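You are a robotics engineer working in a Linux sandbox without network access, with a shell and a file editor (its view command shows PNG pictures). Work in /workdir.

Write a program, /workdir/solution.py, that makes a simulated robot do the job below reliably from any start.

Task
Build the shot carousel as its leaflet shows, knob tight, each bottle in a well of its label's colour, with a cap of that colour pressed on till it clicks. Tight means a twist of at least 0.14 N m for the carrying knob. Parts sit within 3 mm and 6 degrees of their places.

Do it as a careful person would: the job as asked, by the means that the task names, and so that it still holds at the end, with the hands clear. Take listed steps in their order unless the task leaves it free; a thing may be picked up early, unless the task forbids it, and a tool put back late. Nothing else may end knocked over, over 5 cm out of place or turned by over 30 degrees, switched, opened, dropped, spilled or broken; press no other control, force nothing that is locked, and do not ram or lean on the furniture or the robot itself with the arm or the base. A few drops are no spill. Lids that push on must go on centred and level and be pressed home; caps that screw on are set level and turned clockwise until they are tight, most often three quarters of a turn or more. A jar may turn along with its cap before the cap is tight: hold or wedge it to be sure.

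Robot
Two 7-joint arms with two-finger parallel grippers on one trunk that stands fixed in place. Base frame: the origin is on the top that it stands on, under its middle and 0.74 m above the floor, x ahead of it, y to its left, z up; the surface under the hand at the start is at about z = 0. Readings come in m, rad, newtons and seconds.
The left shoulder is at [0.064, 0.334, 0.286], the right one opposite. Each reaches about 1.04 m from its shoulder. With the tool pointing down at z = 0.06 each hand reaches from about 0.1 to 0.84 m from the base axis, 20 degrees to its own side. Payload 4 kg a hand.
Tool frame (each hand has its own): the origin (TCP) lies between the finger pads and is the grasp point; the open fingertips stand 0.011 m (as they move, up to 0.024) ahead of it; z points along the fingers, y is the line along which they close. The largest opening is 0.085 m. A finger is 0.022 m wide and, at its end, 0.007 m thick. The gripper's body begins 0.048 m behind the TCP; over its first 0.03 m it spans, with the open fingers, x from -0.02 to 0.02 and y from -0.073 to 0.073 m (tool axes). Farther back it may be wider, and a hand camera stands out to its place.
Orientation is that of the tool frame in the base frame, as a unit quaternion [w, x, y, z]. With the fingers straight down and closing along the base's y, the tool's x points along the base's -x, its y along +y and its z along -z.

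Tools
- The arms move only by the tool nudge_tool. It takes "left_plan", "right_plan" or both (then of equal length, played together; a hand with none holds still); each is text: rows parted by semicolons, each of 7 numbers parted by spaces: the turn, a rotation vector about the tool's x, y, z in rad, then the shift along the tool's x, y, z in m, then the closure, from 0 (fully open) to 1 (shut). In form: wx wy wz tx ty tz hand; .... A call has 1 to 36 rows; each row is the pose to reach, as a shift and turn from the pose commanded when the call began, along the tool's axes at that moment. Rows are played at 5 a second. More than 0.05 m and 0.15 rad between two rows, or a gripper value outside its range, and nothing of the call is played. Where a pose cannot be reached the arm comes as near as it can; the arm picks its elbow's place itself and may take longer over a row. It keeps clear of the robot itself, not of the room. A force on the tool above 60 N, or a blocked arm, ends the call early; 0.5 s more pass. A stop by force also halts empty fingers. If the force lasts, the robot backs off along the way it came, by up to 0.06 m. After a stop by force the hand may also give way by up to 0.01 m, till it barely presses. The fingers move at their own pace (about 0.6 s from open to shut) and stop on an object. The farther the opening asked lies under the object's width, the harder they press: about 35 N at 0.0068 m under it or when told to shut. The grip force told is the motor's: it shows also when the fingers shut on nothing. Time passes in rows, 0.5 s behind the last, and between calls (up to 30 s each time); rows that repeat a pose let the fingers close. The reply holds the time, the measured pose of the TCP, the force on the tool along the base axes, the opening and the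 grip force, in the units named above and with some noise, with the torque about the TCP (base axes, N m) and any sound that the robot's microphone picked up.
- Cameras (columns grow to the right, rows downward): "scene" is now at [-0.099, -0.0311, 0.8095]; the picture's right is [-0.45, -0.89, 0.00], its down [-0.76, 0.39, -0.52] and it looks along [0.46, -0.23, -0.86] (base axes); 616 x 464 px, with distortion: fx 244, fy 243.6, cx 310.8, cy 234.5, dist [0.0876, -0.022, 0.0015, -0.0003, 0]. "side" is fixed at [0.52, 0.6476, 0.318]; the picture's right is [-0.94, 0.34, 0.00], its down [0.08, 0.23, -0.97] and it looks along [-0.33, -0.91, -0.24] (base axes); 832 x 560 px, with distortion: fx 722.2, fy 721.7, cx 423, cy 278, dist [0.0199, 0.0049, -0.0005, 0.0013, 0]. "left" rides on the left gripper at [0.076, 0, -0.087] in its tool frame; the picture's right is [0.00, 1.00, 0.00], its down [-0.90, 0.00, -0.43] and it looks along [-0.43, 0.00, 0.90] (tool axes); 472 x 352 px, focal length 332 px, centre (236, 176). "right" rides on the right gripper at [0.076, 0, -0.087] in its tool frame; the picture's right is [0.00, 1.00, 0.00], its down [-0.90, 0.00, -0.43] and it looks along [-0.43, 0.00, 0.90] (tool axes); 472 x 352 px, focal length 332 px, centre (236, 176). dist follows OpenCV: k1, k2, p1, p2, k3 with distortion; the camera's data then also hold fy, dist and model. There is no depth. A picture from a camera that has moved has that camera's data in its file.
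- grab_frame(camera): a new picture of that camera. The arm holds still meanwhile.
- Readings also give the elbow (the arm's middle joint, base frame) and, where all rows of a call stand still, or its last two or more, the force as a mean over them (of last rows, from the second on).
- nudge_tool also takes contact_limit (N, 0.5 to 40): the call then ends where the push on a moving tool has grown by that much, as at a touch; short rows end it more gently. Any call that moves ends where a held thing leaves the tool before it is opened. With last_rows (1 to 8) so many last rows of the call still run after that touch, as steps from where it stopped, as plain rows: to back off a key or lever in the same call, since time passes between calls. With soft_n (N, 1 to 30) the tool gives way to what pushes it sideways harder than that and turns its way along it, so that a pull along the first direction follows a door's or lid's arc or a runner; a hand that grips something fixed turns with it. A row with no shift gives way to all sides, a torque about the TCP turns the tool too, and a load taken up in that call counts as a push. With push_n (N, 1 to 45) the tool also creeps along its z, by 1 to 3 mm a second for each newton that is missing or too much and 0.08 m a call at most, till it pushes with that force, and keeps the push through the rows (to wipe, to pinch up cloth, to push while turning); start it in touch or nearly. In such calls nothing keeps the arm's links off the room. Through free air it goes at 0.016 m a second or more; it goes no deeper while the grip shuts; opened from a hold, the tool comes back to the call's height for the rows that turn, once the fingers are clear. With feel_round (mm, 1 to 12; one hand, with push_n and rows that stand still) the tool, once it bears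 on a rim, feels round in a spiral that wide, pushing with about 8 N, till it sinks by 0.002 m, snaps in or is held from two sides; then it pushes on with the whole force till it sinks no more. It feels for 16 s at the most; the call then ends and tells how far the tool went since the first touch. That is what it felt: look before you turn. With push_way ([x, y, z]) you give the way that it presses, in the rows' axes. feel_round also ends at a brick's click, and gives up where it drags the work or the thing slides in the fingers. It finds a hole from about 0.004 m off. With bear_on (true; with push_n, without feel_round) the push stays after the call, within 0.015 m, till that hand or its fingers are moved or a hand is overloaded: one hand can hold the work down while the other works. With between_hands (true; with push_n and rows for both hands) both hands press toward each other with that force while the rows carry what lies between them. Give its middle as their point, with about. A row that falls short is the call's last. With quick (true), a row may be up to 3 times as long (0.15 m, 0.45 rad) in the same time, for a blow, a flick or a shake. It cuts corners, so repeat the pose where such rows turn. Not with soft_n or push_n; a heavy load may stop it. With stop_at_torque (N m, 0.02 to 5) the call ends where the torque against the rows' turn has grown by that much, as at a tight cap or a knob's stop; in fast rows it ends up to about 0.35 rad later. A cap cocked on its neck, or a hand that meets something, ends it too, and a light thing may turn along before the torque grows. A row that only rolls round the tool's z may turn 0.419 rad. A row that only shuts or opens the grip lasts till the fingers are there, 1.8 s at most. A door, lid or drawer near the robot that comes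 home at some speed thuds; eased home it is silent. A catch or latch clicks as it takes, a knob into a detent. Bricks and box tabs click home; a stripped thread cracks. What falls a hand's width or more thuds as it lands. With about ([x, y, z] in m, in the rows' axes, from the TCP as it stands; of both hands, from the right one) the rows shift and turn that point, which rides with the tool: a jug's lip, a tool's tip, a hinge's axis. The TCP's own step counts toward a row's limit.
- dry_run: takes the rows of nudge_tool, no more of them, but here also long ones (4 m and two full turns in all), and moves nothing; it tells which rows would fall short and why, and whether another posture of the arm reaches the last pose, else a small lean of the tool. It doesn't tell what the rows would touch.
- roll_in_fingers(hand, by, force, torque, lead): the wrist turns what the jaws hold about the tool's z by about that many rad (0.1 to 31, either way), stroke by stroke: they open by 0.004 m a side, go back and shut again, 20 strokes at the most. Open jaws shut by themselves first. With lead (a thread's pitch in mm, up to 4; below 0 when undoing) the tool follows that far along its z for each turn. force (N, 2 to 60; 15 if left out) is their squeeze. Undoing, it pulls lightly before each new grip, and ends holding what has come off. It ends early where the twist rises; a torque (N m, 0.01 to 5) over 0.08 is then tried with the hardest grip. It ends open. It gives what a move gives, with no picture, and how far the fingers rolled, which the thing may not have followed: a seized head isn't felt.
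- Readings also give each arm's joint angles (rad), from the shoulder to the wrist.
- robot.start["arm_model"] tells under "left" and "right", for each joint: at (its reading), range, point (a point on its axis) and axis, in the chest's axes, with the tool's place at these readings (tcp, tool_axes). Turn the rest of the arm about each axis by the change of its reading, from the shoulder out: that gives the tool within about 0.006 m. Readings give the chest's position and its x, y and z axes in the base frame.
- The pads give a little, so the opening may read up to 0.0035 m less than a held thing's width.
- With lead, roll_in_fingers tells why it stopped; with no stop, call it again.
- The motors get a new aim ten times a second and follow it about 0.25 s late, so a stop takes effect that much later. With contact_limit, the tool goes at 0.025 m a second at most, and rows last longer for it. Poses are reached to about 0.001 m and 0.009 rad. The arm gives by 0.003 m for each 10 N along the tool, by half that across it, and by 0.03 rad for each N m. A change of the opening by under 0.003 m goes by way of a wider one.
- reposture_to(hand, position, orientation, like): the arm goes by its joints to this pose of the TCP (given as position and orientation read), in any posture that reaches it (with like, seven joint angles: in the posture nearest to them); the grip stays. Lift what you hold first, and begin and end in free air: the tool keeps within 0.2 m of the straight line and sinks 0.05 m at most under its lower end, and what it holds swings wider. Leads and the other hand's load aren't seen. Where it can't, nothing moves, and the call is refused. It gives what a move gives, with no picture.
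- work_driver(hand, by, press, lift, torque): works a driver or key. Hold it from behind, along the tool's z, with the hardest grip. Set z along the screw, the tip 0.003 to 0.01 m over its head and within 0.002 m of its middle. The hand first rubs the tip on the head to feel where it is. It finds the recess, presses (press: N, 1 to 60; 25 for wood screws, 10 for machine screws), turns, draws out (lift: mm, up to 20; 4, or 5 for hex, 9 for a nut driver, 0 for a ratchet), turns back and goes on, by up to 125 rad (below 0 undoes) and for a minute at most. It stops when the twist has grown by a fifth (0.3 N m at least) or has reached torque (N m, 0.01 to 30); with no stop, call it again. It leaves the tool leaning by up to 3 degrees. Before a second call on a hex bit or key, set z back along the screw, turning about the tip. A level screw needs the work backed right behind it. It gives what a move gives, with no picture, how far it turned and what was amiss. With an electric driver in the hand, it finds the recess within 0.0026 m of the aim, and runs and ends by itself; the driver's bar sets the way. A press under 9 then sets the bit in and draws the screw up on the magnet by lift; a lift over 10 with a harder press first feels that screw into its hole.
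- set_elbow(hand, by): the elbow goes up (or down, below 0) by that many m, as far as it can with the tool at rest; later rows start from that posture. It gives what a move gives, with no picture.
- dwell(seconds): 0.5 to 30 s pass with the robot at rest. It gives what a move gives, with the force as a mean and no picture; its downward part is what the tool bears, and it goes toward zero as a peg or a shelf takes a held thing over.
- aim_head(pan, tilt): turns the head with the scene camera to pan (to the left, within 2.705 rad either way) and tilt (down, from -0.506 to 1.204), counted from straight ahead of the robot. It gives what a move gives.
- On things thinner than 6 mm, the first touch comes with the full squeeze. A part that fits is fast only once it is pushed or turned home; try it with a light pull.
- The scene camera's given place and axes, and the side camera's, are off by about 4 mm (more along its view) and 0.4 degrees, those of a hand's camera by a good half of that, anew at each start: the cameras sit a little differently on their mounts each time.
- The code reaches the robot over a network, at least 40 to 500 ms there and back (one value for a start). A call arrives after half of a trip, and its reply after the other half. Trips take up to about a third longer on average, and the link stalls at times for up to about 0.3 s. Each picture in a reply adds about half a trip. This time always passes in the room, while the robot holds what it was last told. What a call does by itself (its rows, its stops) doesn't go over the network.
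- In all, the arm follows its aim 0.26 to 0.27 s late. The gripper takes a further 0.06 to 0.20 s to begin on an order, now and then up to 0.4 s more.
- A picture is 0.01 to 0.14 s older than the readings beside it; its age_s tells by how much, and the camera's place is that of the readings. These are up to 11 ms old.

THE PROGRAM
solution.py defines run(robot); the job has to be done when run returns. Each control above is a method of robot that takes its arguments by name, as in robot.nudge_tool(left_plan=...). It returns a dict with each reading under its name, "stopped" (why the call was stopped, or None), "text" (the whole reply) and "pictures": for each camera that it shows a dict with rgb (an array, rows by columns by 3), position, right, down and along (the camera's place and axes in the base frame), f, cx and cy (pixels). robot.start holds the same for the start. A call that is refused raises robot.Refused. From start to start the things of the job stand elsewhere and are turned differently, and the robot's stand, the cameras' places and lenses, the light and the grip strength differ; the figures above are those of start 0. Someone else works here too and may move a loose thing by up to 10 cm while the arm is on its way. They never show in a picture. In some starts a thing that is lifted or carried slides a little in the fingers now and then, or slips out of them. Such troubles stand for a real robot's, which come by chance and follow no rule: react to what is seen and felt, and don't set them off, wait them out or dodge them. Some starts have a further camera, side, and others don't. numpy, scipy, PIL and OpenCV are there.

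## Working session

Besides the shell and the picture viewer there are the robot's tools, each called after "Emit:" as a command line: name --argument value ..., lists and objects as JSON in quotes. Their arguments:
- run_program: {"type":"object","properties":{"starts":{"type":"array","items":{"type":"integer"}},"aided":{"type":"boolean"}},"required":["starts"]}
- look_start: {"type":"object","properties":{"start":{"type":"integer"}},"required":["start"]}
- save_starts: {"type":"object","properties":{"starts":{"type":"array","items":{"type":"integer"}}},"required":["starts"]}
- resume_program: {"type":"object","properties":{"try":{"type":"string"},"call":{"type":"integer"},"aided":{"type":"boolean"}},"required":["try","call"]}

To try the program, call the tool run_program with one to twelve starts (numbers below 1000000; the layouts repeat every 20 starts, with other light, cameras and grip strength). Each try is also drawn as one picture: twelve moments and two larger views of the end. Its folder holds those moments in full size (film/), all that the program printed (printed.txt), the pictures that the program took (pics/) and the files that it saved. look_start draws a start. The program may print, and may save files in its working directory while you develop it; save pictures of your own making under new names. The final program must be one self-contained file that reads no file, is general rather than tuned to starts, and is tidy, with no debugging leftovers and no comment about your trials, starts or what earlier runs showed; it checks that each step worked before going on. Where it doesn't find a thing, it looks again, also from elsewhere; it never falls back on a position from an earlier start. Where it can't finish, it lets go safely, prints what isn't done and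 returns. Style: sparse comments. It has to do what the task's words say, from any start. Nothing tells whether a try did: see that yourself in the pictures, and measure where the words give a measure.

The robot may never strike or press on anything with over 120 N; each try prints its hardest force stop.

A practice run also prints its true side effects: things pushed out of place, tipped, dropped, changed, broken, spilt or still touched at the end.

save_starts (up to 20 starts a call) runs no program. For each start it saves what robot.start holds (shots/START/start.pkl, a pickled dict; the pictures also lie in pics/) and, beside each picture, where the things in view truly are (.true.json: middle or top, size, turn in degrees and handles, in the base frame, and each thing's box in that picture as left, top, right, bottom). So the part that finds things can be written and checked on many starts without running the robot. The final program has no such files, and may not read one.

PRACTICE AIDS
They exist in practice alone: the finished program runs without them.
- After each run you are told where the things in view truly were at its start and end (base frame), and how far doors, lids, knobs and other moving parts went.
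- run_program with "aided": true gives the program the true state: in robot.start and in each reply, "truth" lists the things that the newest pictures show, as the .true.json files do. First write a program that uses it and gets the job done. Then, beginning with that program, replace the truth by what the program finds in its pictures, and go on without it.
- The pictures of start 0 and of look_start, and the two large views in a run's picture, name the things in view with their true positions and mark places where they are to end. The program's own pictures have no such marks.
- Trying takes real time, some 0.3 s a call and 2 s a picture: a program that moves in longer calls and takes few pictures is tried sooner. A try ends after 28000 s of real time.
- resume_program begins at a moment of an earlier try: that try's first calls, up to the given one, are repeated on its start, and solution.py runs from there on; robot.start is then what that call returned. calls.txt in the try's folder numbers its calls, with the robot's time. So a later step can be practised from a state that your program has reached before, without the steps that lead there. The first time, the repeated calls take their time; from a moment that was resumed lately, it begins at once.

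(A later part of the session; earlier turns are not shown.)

View /tmp/m.png

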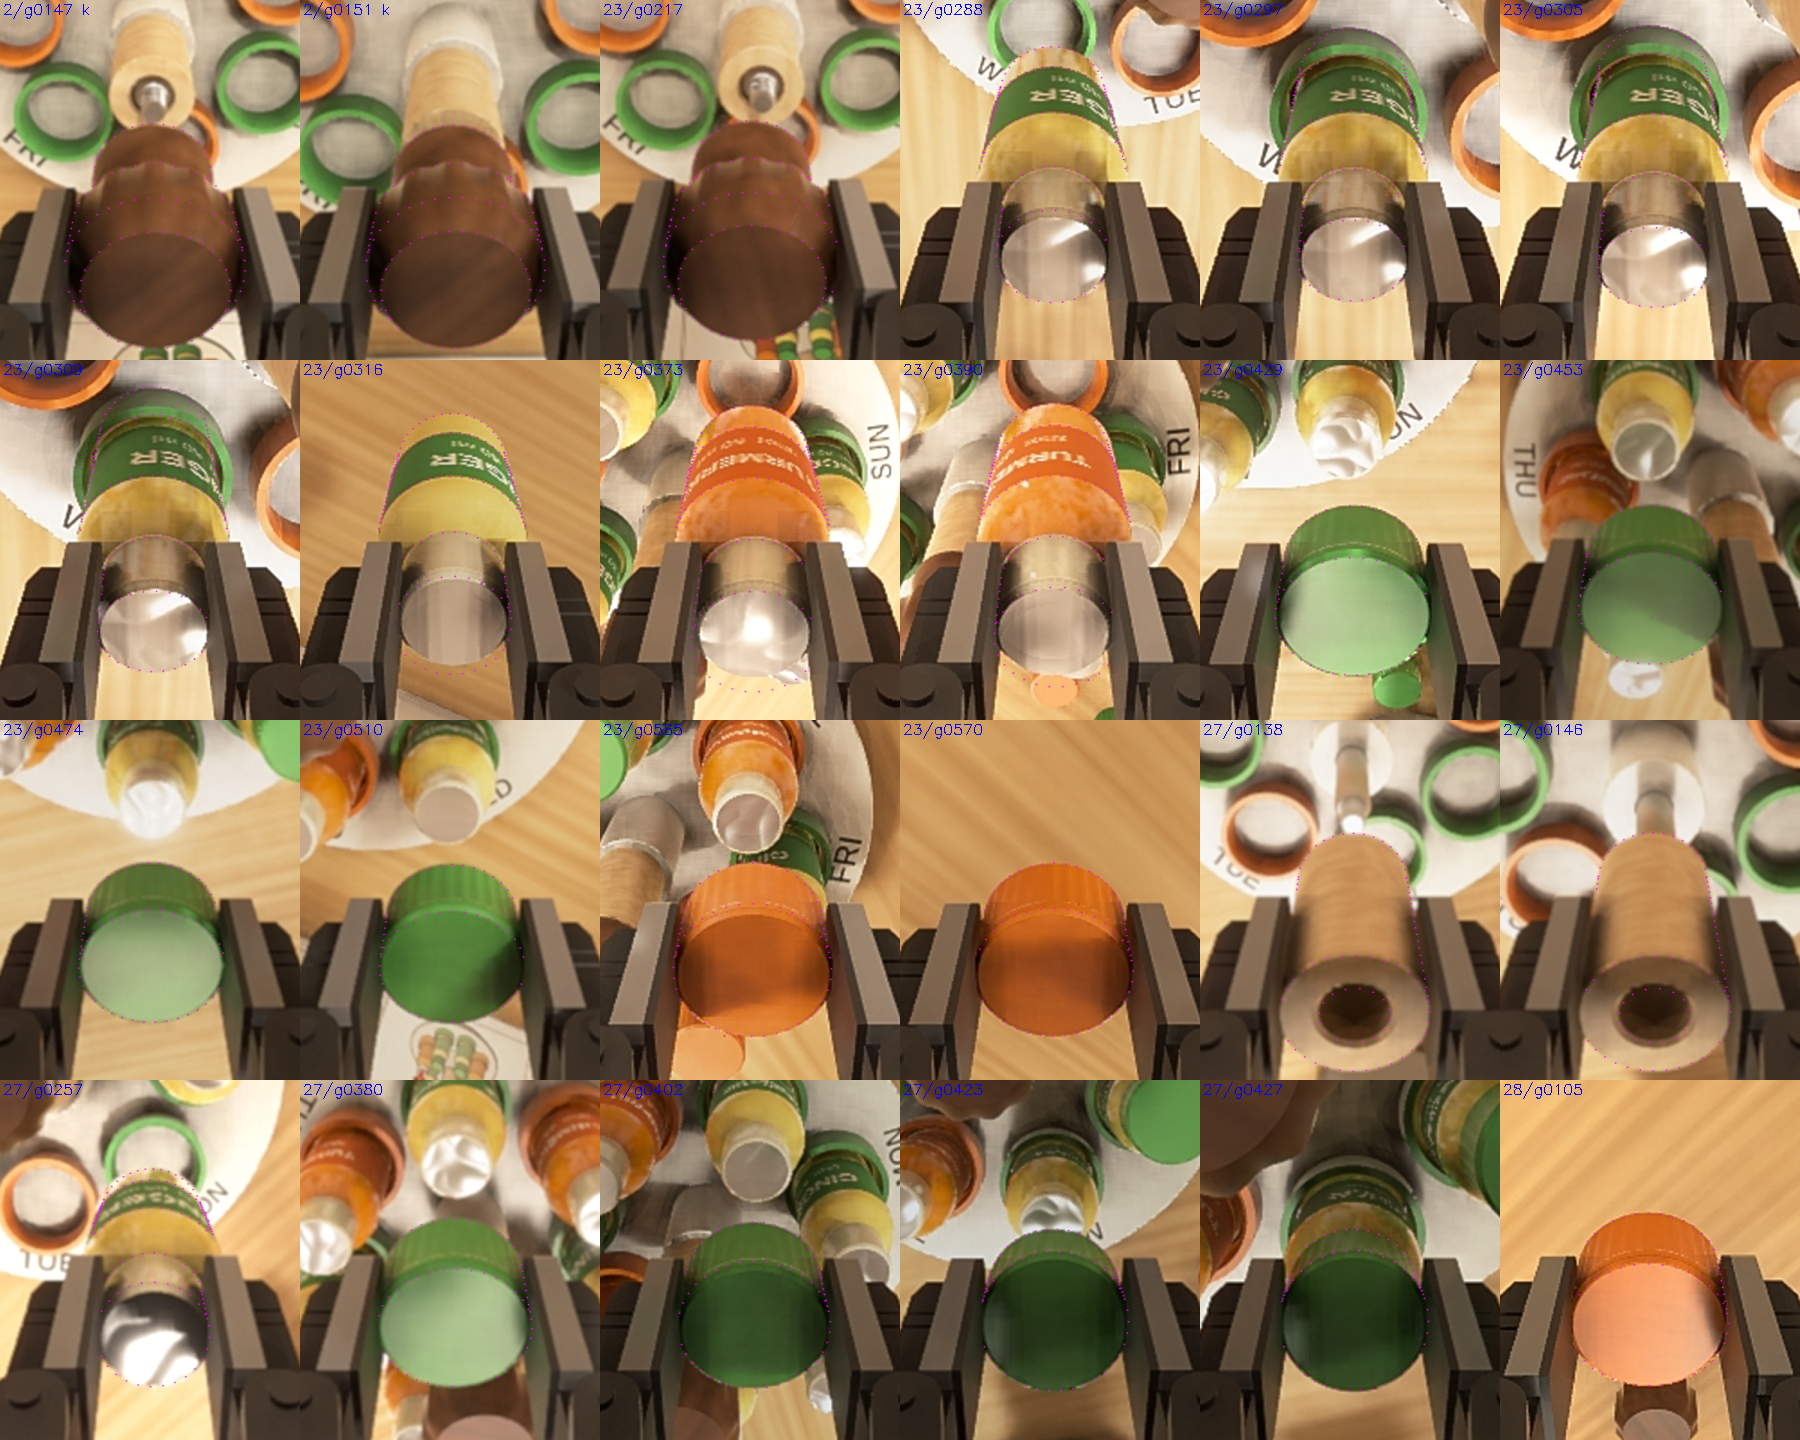

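```bash
cd /workdir; wc -l src/*; cat src/a_head.py src/b_parts.py
```

```text
   83 src/a_head.py
  177 src/b_parts.py
  266 src/c_vision.py
  153 src/d_space.py
  120 src/e_arms.py
   77 src/f_moves.py
   93 src/g_world.py
  115 src/h_look.py
  100 src/i_plan.py
  263 src/j_job.py
 1447 total
"""Builds the shot carousel: ring, turntable, sleeve, knob, bottles, then caps."""
from collections import namedtuple
from dataclasses import dataclass, field
from itertools import chain, product

import cv2
import numpy as np
from scipy import ndimage
from scipy.optimize import least_squares
from scipy.spatial.transform import Rotation

HANDS = ("left", "right")
UP = np.array([0.0, 0.0, 1.0])
TAU = 2 * np.pi
MM = 0.001
YAWS = np.arange(24) * TAU / 24

OPEN = 0.0853
PAD_HALF = 0.011
PICK_SLACK, RELEASE_SLACK, SQUEEZE = 0.016, 0.01, 0.008
OVER_SPINDLE = 0.1055  # lowest TCP with the palm clear of the spindle's tip
# Convex pieces of a finger, as sections: distance behind the tip, half width, inner and outer face.
FINGER_SHAPE = np.array([[(0, 11, 0, 8), (38, 11, 0, 8)], [(6, 8, 7, 13), (45, 8, 2, 15)], [(38, 15, 3, 22), (70, 20, 8, 45)]]) * MM
CAMERA_AT = np.array([0.076, 0.0, -0.087])
CAMERA_AIM = np.array([-0.34, 0.0, 0.94])
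UPPER_ARM, FOREARM, WRIST_TO_TCP = 0.4208, 0.3143, 0.3095


class Trouble(Exception):
    """A step did not work; the message says why."""


def norm(v):
    return np.linalg.norm(v, axis=-1)


def unit(v):
    return v / np.maximum(norm(v), 1e-12)[..., None]


def wrap(angle):
    return (angle + np.pi) % TAU - np.pi


def turn(rotvec):
    return Rotation.from_rotvec(rotvec).as_matrix()


def turn_z(angle):
    return turn(np.multiply.outer(angle, UP))


def turn_y(angle):
    return turn(np.multiply.outer(angle, [0.0, 1.0, 0.0]))


def heading(angle):
    return np.stack([np.cos(angle), np.sin(angle), np.zeros_like(angle)], axis=-1)


def tool_axes(yaw, pitch):
    """Fingers down, camera facing yaw; pitch swings the fingers the way that the camera faces."""
    return turn_z(yaw) @ turn_y(np.pi - np.asarray(pitch))


def at_height(point, z):
    return np.array([point[0], point[1], z])


def tip_reach(width):
    """How far the fingertips stand ahead of the TCP at this opening."""
    return np.interp(width, [0, 0.017, 0.034, 0.051, 0.068, OPEN], [0.024, 0.0244, 0.0232, 0.021, 0.0168, 0.0108])


class Pose(namedtuple("Pose", "p yaw pitch")):
    @property
    def axes(self):
        return tool_axes(self.yaw, self.pitch)

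    def shifted(self, by):
        return Pose(self.p + by, self.yaw, self.pitch)


# ---------------------------------------------------------------- the kit

WOOD = np.array([5.2, 0.13, 0.45], np.float32)
# Least and greatest lightness, hue and saturation, counted from the table's.
COLOURS = {
    "black": ((-9, -0.17, -9), (-0.2, 0.07, -0.18)),
    "brown": ((-9, 0.01, -0.4), (0.02, 0.4, 0.05)),
    "white": ((-0.8, -0.24, -9), (9, 0.1, -0.14)),
    "pale": ((-0.25, -0.22, -0.36), (9, 0.08, 0.06)),
    "dark": ((-9, -0.15, -0.36), (-0.2, 0.32, 9)),
    "yellow": ((-0.5, -0.35, -0.15), (9, -0.02, 9)),
    "green": ((-9, -9, -0.2), (9, -0.15, 9)),
    "orange": ((-9, 0.06, 0.05), (0.15, 9, 9)),
    "light orange": ((-0.7, -0.08, -0.28), (9, 0.4, 9)),
    "green well": ((-9, -9, -0.3), (9, -0.12, 9)),
    "orange well": ((-9, -0.12, -0.3), (9, 9, 9)),
}


class Kind:
    """A turned shape. Its profile, further circles and painted bands are (radius, height) in mm.

    Rim is the profile's clearest corner. Grip is the width in the fingers and how low their tips go;
    side grip is the width and the height at which it is taken when it lies.
    """

    def __init__(self, name, count, profile, paint, grip, side_grip=None, marks=(), rim=-1, least_support=0.42):
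        self.name, self.count, self.least_support = name, count, least_support
        self.profile = np.array(profile) * MM
        self.circles = np.array([*profile, *marks]) * MM
        self.paint = {colour: np.array(bands) * MM for colour, bands in paint.items()}
        self.rim = self.profile[rim]
        self.grip_width, self.grip_height = np.array(grip) * MM
        self.side_width, self.side_height = np.array(side_grip or grip) * MM
        self.topples = side_grip is not None
        self.radius, self.height = self.profile.max(axis=0)

    def radius_at(self, z):
        return np.interp(z, self.profile[:, 1], self.profile[:, 0], left=-1, right=-1)


def bottle_kind(name, count, label, juice):
    return Kind(name, count, [(17.1, 0), (17.9, 52.5), (11.2, 66.6), (11.2, 83.8)],
                {"white": [(7, 84)], juice: [(14.6, 60)], label: [(17.6, 23), (17.9, 49)]}, (23, 67), (35.6, 38), [(17.8, 20.6)])


def cap_kind(colour, count, top):
    return Kind(colour + " cap", count, [(15.3, 0), (15.3, 17.7)],
                {colour: [(15.4, 9)], top: [(4, 18), (11, 18)]}, (31, 5), (31, 18.5), least_support=0.5)


FOOT = Kind("foot", 1, [(75, 0), (75, 15), (71.3, 20), (6, 20), (6, 135), (4.3, 135), (3.2, 150)],
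            {"brown": [(45, 20.5), (62, 20.5)]}, (12, 110), rim=1, least_support=0.36)
RING = Kind("bearing ring", 1, [(27.9, 0), (27.9, 12)], {"black": [(18, 12.5)]}, (55.3, 3), (55.3, 17.5), [(7.4, 12)])
TURNTABLE = Kind("turntable", 1, [(105.8, 0), (105.8, 6), (17, 6), (17, 54)],
                 {"white": [(102, 6.5)]}, (34, 31), marks=[(6.4, 54)], rim=1, least_support=0.3)
SLEEVE = Kind("sleeve", 1, [(13.9, 0), (13.9, 49)],
              {"pale": [(10.2, 49.5)], "dark": [(3.5, 49.5)]}, (28, 24), (28, 32), [(6.6, 49)])
KNOB = Kind("knob", 1, [(14.5, 0), (12.5, 17), (17.5, 24), (17.5, 36.5), (14, 42)],
            {"brown": [(4, 42.5), (11, 42.5)]}, (35.5, 18), (35.5, 31), least_support=0.35)
BOTTLE = {"green": bottle_kind("ginger bottle", 4, "green", "yellow"),
          "orange": bottle_kind("turmeric bottle", 3, "orange", "light orange")}
CAP = {"green": cap_kind("green", 4, "green"), "orange": cap_kind("orange", 3, "light orange")}
KINDS = [FOOT, TURNTABLE, *BOTTLE.values(), SLEEVE, KNOB, RING, *CAP.values()]

STACK = {RING: 0.02, TURNTABLE: 0.032, SLEEVE: 0.086, KNOB: 0.1365}
KNOB_THREAD, KNOB_LEAD = 0.0078, 1.25
CAP_SEAT = 0.069
UPRIGHT, LYING, INVERTED = 1, 0, -1
WELL_COLOURS = ["green", "orange", "green", "orange", "green", "orange", "green"]
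WELL_ANGLES = np.arange(7) * TAU / 7
WELL_CIRCLE, WELL_INNER, WELL_OUTER, WELL_FLOOR, WELL_TOP = np.array([62.9, 20, 23.9, 6, 23.6]) * MM


@dataclass(eq=False)
class Part:
    """p is the middle of its underside; the last of its axes runs from there to its top."""
    kind: Kind
    p: np.ndarray
    axes: np.ndarray = field(default_factory=lambda: np.eye(3))

    def point(self, height):
        return self.p + height * self.axes[:, 2]

    @property
    def middle(self):
        return self.point(self.kind.height / 2)

    @property
    def stance(self):
        return round(self.axes[2, 2])

    @property
    def grip_width(self):
        return self.kind.side_width if self.stance == LYING else self.kind.grip_width

    @property
    def spot(self):
        """The point under its middle, level with its lowest edge."""
        radii, heights = self.kind.profile.T
        return at_height(self.middle, self.p[2] + (heights * self.axes[2, 2] - radii * norm(self.axes[2, :2])).min())

    def put_on(self, spot):
        return Part(self.kind, self.p + spot - self.spot, self.axes)

    def flipped(self):
        return Part(self.kind, self.point(self.kind.height), self.axes @ turn_y(np.pi))

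    def wells(self, height):
        return self.point(height) + WELL_CIRCLE * heading(WELL_ANGLES) @ self.axes.T

    def spun(self, angle):
        return Part(self.kind, self.p, self.axes @ turn_z(angle))

    def moved(self, shift, swing):
        left, _, right = np.linalg.svd(swing @ self.axes)
        return Part(self.kind, swing @ self.p + shift, left @ right)

    def contains(self, points):
        local = (points - self.p) @ self.axes
        return np.hypot(local[..., 0], local[..., 1]) < self.kind.radius_at(local[..., 2]) - 0.1 * MM

    def circle(self, radius, centre):
        angles = np.linspace(0, TAU, int(np.clip(TAU * radius / 0.0025, 16, 110)), endpoint=False)
        return centre + radius * heading(angles) @ self.axes.T, heading(angles + TAU / 4) @ self.axes.T

    def outline(self, eye):
        """Runs of points and tangents along the edges that an eye may see."""
        runs = [self.circle(r, self.point(z)) for r, z in self.kind.circles]
        x, y, above = (eye - self.p) @ self.axes
        for (r0, z0), (r1, z1) in zip(self.kind.profile, self.kind.profile[1:]):
            cosine = (r0 + (r1 - r0) * (above - z0) / max(z1 - z0, 1e-6)) / max(np.hypot(x, y), 1e-6)
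            if z1 - z0 > 8 * MM and abs(cosine) < 0.9:
                for out in heading(np.arctan2(y, x) + np.arccos(cosine) * np.array([-1, 1])) @ self.axes.T:
                    runs.append(line(self.point(z0) + r0 * out, self.point(z1) + r1 * out))
        if self.kind is TURNTABLE:
            runs += [self.circle(r, well) for well in self.wells(WELL_TOP) for r in (WELL_INNER, WELL_OUTER)]
        return runs

    def band(self, radius, height, eye):
        """The points of a painted circle that face the eye."""
        points, tangents = self.circle(radius, self.point(height))
        normals = np.sign(height) * self.axes[:, 2]
        below, above = self.kind.radius_at([height - 0.1 * MM, height + 0.1 * MM])
        if abs(below - radius) < MM:
            normals = unit(np.cross(tangents, normals) + normals * (below - above) / (0.2 * MM))
        return points[(normals * unit(eye - points)).sum(axis=1) > 0.25]

    def patches(self, eye):
        for colour, bands in self.kind.paint.items():
            yield np.vstack([self.band(r, z, eye) for r, z in bands]), colour
        if self.kind is TURNTABLE:
            for well, colour in zip(self.wells(WELL_TOP), WELL_COLOURS):
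                yield self.circle((WELL_INNER + WELL_OUTER) / 2, well)[0], colour + " well"

    def cylinders(self):
        """Upright cylinders (x, y, r, bottom, top) that cover it."""
        kind = self.kind
        if self.stance == LYING:
            heights = np.linspace(0.006, kind.height - 0.006, int(kind.height / 0.012) + 1)
            return [(*self.point(z)[:2], r + MM, 0, self.point(z)[2] + r) for z, r in zip(heights, kind.radius_at(heights))]
        pieces = [(max(r0, r1), z0, z1) for (r0, z0), (r1, z1) in zip(kind.profile, kind.profile[1:]) if z1 > z0]
        if kind is TURNTABLE:
            pieces.append((WELL_CIRCLE + WELL_OUTER, WELL_FLOOR, WELL_TOP))
        return [(*self.p[:2], r, *sorted(self.point(z)[2] for z in ends)) for r, *ends in pieces]

    def spheres(self):
        radii = np.arange(self.kind.radius, 0, -0.02)
        points = [self.circle(r, self.point(z))[0][::5] for r, z in [*self.kind.profile, *((r, 0) for r in radii)]]
        return np.pad(np.vstack(points), ((0, 0), (0, 1)), constant_values=0.002)


def line(a, b):
    points = np.linspace(a, b, int(norm(np.subtract(b, a)) / 0.0025) + 2)[1:-1]
    return points, np.broadcast_to(unit(np.subtract(b, a)), points.shape)
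```

```bash
cd /workdir; cat src/c_vision.py
```

```text
# ---------------------------------------------------------------- seeing

def sample(image, pixels):
    grid = pixels.astype(np.float32).reshape(len(pixels), -1, 2)
    return cv2.remap(image, grid, None, cv2.INTER_LINEAR).reshape(pixels.shape[:-1] + image.shape[2:])


def level_grid(xs, ys, z):
    return np.stack(np.broadcast_arrays(xs[:, None], ys[None, :], z), axis=-1)


def edge_field(image):
    """Cosine and sine of twice the edge normal's angle, fading where the contrast is faint."""
    gx, gy = (cv2.Scharr(image, cv2.CV_32F, *order, scale=1 / 32) for order in ((1, 0), (0, 1)))
    xx, yy, xy = (np.einsum("ijk,ijk->ij", a, b) for a, b in ((gx, gx), (gy, gy), (gx, gy)))
    strongest = cv2.dilate(xx + yy, np.ones((3, 3)))
    return np.dstack([xx - yy, 2 * xy]) / (0.5 * (xx + yy + strongest) + 12)[..., None]


def doubled(normals):
    x, y = np.moveaxis(normals, -1, 0)
    return np.stack([x * x - y * y, 2 * x * y], axis=-1)


class View:
    """A picture with its camera."""

    def __init__(self, picture):
        rgb = np.asarray(picture["rgb"], np.float32)
        self.log = np.log(rgb + 8)
        mix = np.array([[0.3, 0.55, 0.15], [1.2, -1.2, 0], [0.45, 0.45, -0.9]], np.float32)
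        self.tones = cv2.GaussianBlur(rgb @ mix.T, (0, 0), 0.7)
        self.edges = edge_field(self.tones)
        self.eye = np.array(picture["position"], float)
        self.axes = np.array([picture["right"], picture["down"], picture["along"]], float)
        self.focal = np.array([picture["f"], picture.get("fy", picture["f"])])
        self.centre = np.array([picture["cx"], picture["cy"]]) - 0.5
        self.dist = np.array(picture.get("dist", np.zeros(5)), float)

    def project(self, points):
        q = (points - self.eye) @ self.axes.T
        flat = np.clip(q[..., :2] / np.maximum(q[..., 2:], 1e-4), -1.5, 1.5)
        if self.dist.any():
            x, y = np.moveaxis(flat, -1, 0)
            k1, k2, p1, p2, k3 = self.dist
            r = x * x + y * y
            gain = 1 + r * (k1 + r * (k2 + r * k3))
            flat = np.stack([x * gain + 2 * p1 * x * y + p2 * (r + 2 * x * x),
                             y * gain + p1 * (r + 2 * y * y) + 2 * p2 * x * y], axis=-1)
        return flat * self.focal + self.centre


class HandView(View):
    """A picture from a gripper. Its tint is lightness, hue and saturation, counted from the table's."""

    def __init__(self, picture, hand, tool, width, mount):
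        super().__init__(picture)
        self.hand, self.tool, self.width = hand, tool, width
        self.given = self.eye, self.axes
        self.remount(mount)
        self.fingers = np.zeros(self.log.shape[:2], np.float32)
        for side in (-1, 1):
            for sections in FINGER_SHAPE:
                corners = [(x, side * (width / 2 + out), tip_reach(width) - back)
                           for back, half, *outs in sections for x in (-half, half) for out in outs]
                pixels = self.project(tool[0] + np.array(corners) @ tool[1].T)
                cv2.fillConvexPoly(self.fingers, cv2.convexHull(pixels.round().astype(np.int32)), 1)
        self.fingers = cv2.dilate(self.fingers, np.ones((5, 5)))
        tint = self.log @ np.array([[0.3, 0.55, 0.15], [1, -1.25, 0.25], [0, 1, -1]], np.float32).T
        woody = (abs(tint - WOOD) < [0.7, 0.12, 0.16]).all(axis=-1) & (self.fingers == 0)
        self.tint = tint - (np.median(tint[woody], axis=0) if woody.mean() > 0.05 else WOOD)

    def remount(self, mount):
        """Mount is the camera's shift and turn from its given place, in its own axes."""
        eye, axes = self.given
        self.eye, self.axes = eye + mount[:3] @ axes, turn(mount[3:]) @ axes

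    def shows(self, points, parts):
        """Which points are in the picture, with neither a finger nor one of the parts before them."""
        pixels = self.project(points)
        seen = ((pixels > 3) & (pixels < np.array(self.fingers.shape[::-1]) - 4)).all(axis=-1)
        seen &= (sample(self.fingers, pixels) < 0.5) | (abs((points - self.tool[0]) @ self.tool[1][:, 1]) < self.width / 2)
        rays = unit(self.eye - points)
        for part in parts:
            size = np.hypot(part.kind.radius, part.kind.height / 2)
            nearest = np.einsum("ij,ij->i", part.middle - points, rays)
            near = np.flatnonzero(seen & (norm(points + nearest[:, None] * rays - part.middle) < size))
            steps = np.maximum(nearest[near, None] - size, 0) + np.arange(0.001, 2 * size, 0.003)
            seen[near] = ~part.contains(points[near, None] + steps[..., None] * rays[near, None]).any(axis=1)
        return seen


def slide(direction, reach):
    return np.r_[np.multiply(direction, reach), 0, 0, 0]


def spin(axis, pivot, reach):
    return reach * np.r_[np.cross(pivot, axis), axis]


def level_slides(reach):
    return [slide([1, 0, 0], reach), slide([0, 1, 0], reach)]


class Contour:
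    """Model edges laid over a picture. Freedoms are slides and spins, scaled to how far they may go."""

    def __init__(self, view, runs, parts, freedoms):
        points, tangents = (np.vstack(v) for v in zip(*runs))
        seen = view.shows(points, parts)
        self.view, self.freedoms, self.count = view, np.array(freedoms), seen.sum()
        self.run = np.repeat(range(len(runs)), [len(run[0]) for run in runs])[seen]
        points, tangents = points[seen], tangents[seen]
        self.pixels = view.project(points)
        self.normals = unit(view.project(points + 1e-4 * tangents) - self.pixels)[:, ::-1] * [1, -1]
        self.flow = np.array([view.project(points + 0.01 * (f[:3] + np.cross(f[3:], points))) - self.pixels for f in freedoms]) * 100

    def motion(self, amounts):
        twist = amounts @ self.freedoms
        return turn(twist[3:] / 2) @ twist[:3], turn(twist[3:])

    def search(self):
        sizes = np.sqrt((self.flow ** 2).sum(axis=2).mean(axis=1))
        counts = np.minimum(sizes / 1.2, 16)
        counts *= min(1, (9000 / np.prod(2 * counts + 1)) ** (1 / len(counts)))
        ticks = [np.arange(-n, n + 1) / max(n, 1) for n in counts.round()]
        grid = np.stack(np.meshgrid(*ticks), axis=-1).reshape(-1, len(ticks))
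        some = slice(None, None, 1 + self.count // 250)
        field_ = sample(self.view.edges, self.pixels[some] + np.tensordot(grid, self.flow[:, some], 1))
        scores = np.einsum("gij,ij->g", field_, doubled(self.normals[some])) / field_.shape[1]
        return self.motion(grid[np.argmax(scores - 0.02 * norm(grid))])

    def matches(self, window):
        """Offset to the picture's edge along each normal, and how much that edge counts."""
        offsets = np.arange(-window - 1, window + 1.01, 0.5)
        tones = sample(self.view.tones, self.pixels[:, None] + offsets[:, None] * self.normals[:, None])
        slope = norm(tones[:, 2:] - tones[:, :-2])
        peaks = (slope[:, 1:-1] >= slope[:, :-2]) & (slope[:, 1:-1] > slope[:, 2:])
        best = np.argmax(peaks * slope[:, 1:-1] * np.exp(-(offsets[2:-2] / window) ** 2), axis=1)
        before, at, after = (slope[np.arange(self.count), best + i] for i in range(3))
        found = offsets[best + 2] + np.clip(0.25 * (after - before) / np.maximum(2 * at - before - after, 1e-6), -0.25, 0.25)
        agreement = (sample(self.view.edges, self.pixels + found[:, None] * self.normals) * doubled(self.normals)).sum(axis=1)
        return found, np.maximum(agreement, 0) * peaks.any(axis=1)

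    def step(self, window):
        found, weight = self.matches(window)
        slopes = (self.flow * self.normals).sum(axis=2).T
        amounts = np.zeros(len(self.freedoms))
        for scale in (window, 1.0, 0.6):
            weighted = slopes.T * weight / (1 + ((found - slopes @ amounts) / scale) ** 2)
            amounts = np.linalg.solve(weighted @ slopes + 4 * np.eye(len(amounts)), weighted @ found)
        return self.motion(amounts)

    def support(self):
        found, weight = self.matches(2)
        return np.mean(weight * np.exp(-(found / 1.3) ** 2))


def fit(view, parts, freedoms, others=()):
    """Moves the parts as one onto their edges. Returns them and how well the picture bears them out."""
    for window in (None, 3, 2, 0):
        contour = Contour(view, [run for part in parts for run in part.outline(view.eye)], [*parts, *others], freedoms)
        if contour.count < 20:
            return parts, 0.0
        if window == 0:
            return parts, contour.support()
        motion = contour.step(window) if window else contour.search()
        parts = [part.moved(*motion) for part in parts]


def has_colour(view, points, colour):
    low, high = COLOURS[colour]
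    tint = np.median(sample(view.tint, view.project(points)), axis=0)
    return (tint > low).all() and (tint < high).all()


def wrong_colours(view, part, others):
    """How many of the part's visible patches have another colour than they should."""
    patches = [(points[view.shows(points, [part, *others])], colour) for points, colour in part.patches(view.eye) if len(points)]
    return sum(not has_colour(view, points, colour) for points, colour in patches if len(points) > 8)


def in_sight(view, part, others):
    radius, height = part.kind.rim
    return view.shows(part.circle(0.85 * radius, part.point(height))[0], others).mean()


def recognise(view, part, others, reach):
    """The part where the picture shows it, if it does so within reach."""
    seeds, freedoms = [part], level_slides(reach)
    if part.kind is TURNTABLE:
        seeds, freedoms = [part.spun(angle) for angle in (0, -0.3, 0.3)], freedoms + [spin(UP, part.p, 0.15)]
    (part,), support = max((fit(view, [seed], freedoms, others) for seed in seeds), key=lambda result: result[1])
    if part.kind is TURNTABLE:
        part = min((part.spun(angle) for angle in WELL_ANGLES), key=lambda spun: wrong_colours(view, spun, others))
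    if support < part.kind.least_support or wrong_colours(view, part, others):
        return None
    return part


def find_rims(view, radius, z):
    """Middles of level circles of this radius at this height, the clearest first."""
    above = view.eye[2] - z
    corners = np.array([[x, y, 1] for x in (-0.72, 0.72) for y in (-0.54, 0.54)]) @ view.axes
    spots = view.eye[:2] + corners[:, :2] * above / np.maximum(-corners[:, 2:], 0.5)
    step = max(1.1 * above / view.focal[0], 0.6 * MM)
    xs, ys = (np.arange(low, high, step) for low, high in zip(spots.min(axis=0), spots.max(axis=0)))
    edges = edge_field(sample(view.tones, view.project(level_grid(xs, ys, z))))
    ticks = np.arange(-int(radius / step) - 2, int(radius / step) + 3)
    offsets = np.dstack(np.meshgrid(ticks, ticks))
    ring = np.exp(-((norm(offsets) - radius / step) / 0.7) ** 2)
    score = sum(cv2.filter2D(edges[..., i], -1, ring * doubled(unit(offsets))[..., i]) for i in (0, 1)) / ring.sum()
    i, j = np.nonzero((score > 0.22) & (score == cv2.dilate(score, np.ones((7, 7)))))
    return np.c_[xs[i], ys[j]][np.argsort(-score[i, j])[:40]]


def find_mounts(views, parts):
    """Finds how the hands' cameras really sit, and where the parts are, so that all views agree."""
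    seen = []
    for view in views:
        found = {}
        for i, part in enumerate(parts):
            others = parts[:i] + parts[i + 1:]
            if in_sight(view, part, others) > 0.75 and (match := recognise(view, part, others, 0.008)):
                found[i] = view.project(match.middle)
        seen.append((list(found), np.reshape(list(found.values()), (-1, 2))))

    def unpack(x):
        shifts = np.c_[x[12:].reshape(-1, 2), np.zeros(len(parts))] * MM
        return dict(zip(HANDS, x[:12].reshape(2, 6) * MM)), shifts

    def errors(x):
        mounts, shifts = unpack(x)
        middles = [part.middle for part in parts] + shifts
        rows = [x[:12] / np.tile([3, 3, 4, 4, 4, 4], 2), x[12:] / 50]
        for view, (indices, pixels) in zip(views, seen):
            view.remount(mounts[view.hand])
            rows.append((view.project(middles[indices]) - pixels).ravel() / 0.5)
        return np.concatenate(rows)

    return unpack(least_squares(errors, np.zeros(12 + 2 * len(parts)), loss="soft_l1", max_nfev=40).x)


def find_room(views):
    """Finds where the wooden top ends at the two walls and at the leaflet."""
    step = 0.004
    xs, ys = np.arange(-0.04, 1.1, step), np.arange(-1.4, 0.8, step)
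    wood = np.zeros((len(xs), len(ys)), bool)
    for view in views:
        log = sample(view.log, view.project(level_grid(xs, ys, 0.0)))
        warmth = log[..., 1] - log[..., 2]
        near = (log[..., 0] > 2) & (xs[:, None] < 0.45) & (abs(ys) < 0.3)
        wood |= ndimage.binary_opening(warmth > 0.78 * np.median(warmth[near]), iterations=2)
    labels, count = ndimage.label(wood)
    wood = np.isin(labels, 1 + np.flatnonzero(ndimage.sum(wood, labels, range(1, count + 1)) * step ** 2 > 0.006))
    right = np.argmax(wood.sum(axis=0) * step > 0.06)
    back = len(xs) - 1 - np.argmax(wood.sum(axis=1)[::-1] * step > 0.08)
    ends = (np.roll(wood, 2, 0) & ~np.roll(wood, -2, 0))[:, right:right + int(0.85 / step)].sum(axis=1)
    front = np.argmax(ndimage.uniform_filter1d(ends * (abs(xs[back] - 0.21 - xs) < 0.06) * 1.0, 3))
    covered = ndimage.binary_opening(wood[front + 2:back].mean(axis=0) < 0.25, iterations=20)
    covered &= ~wood[front + 2:front + 5].any(axis=0) & (ys > ys[right] + 0.12)
    if ends[front] * step < 0.1 or not covered.any() or ys[right] > -0.38:
        return None
    return Room(ys[right], xs[back], xs[front], ys[np.argmax(covered)])
```

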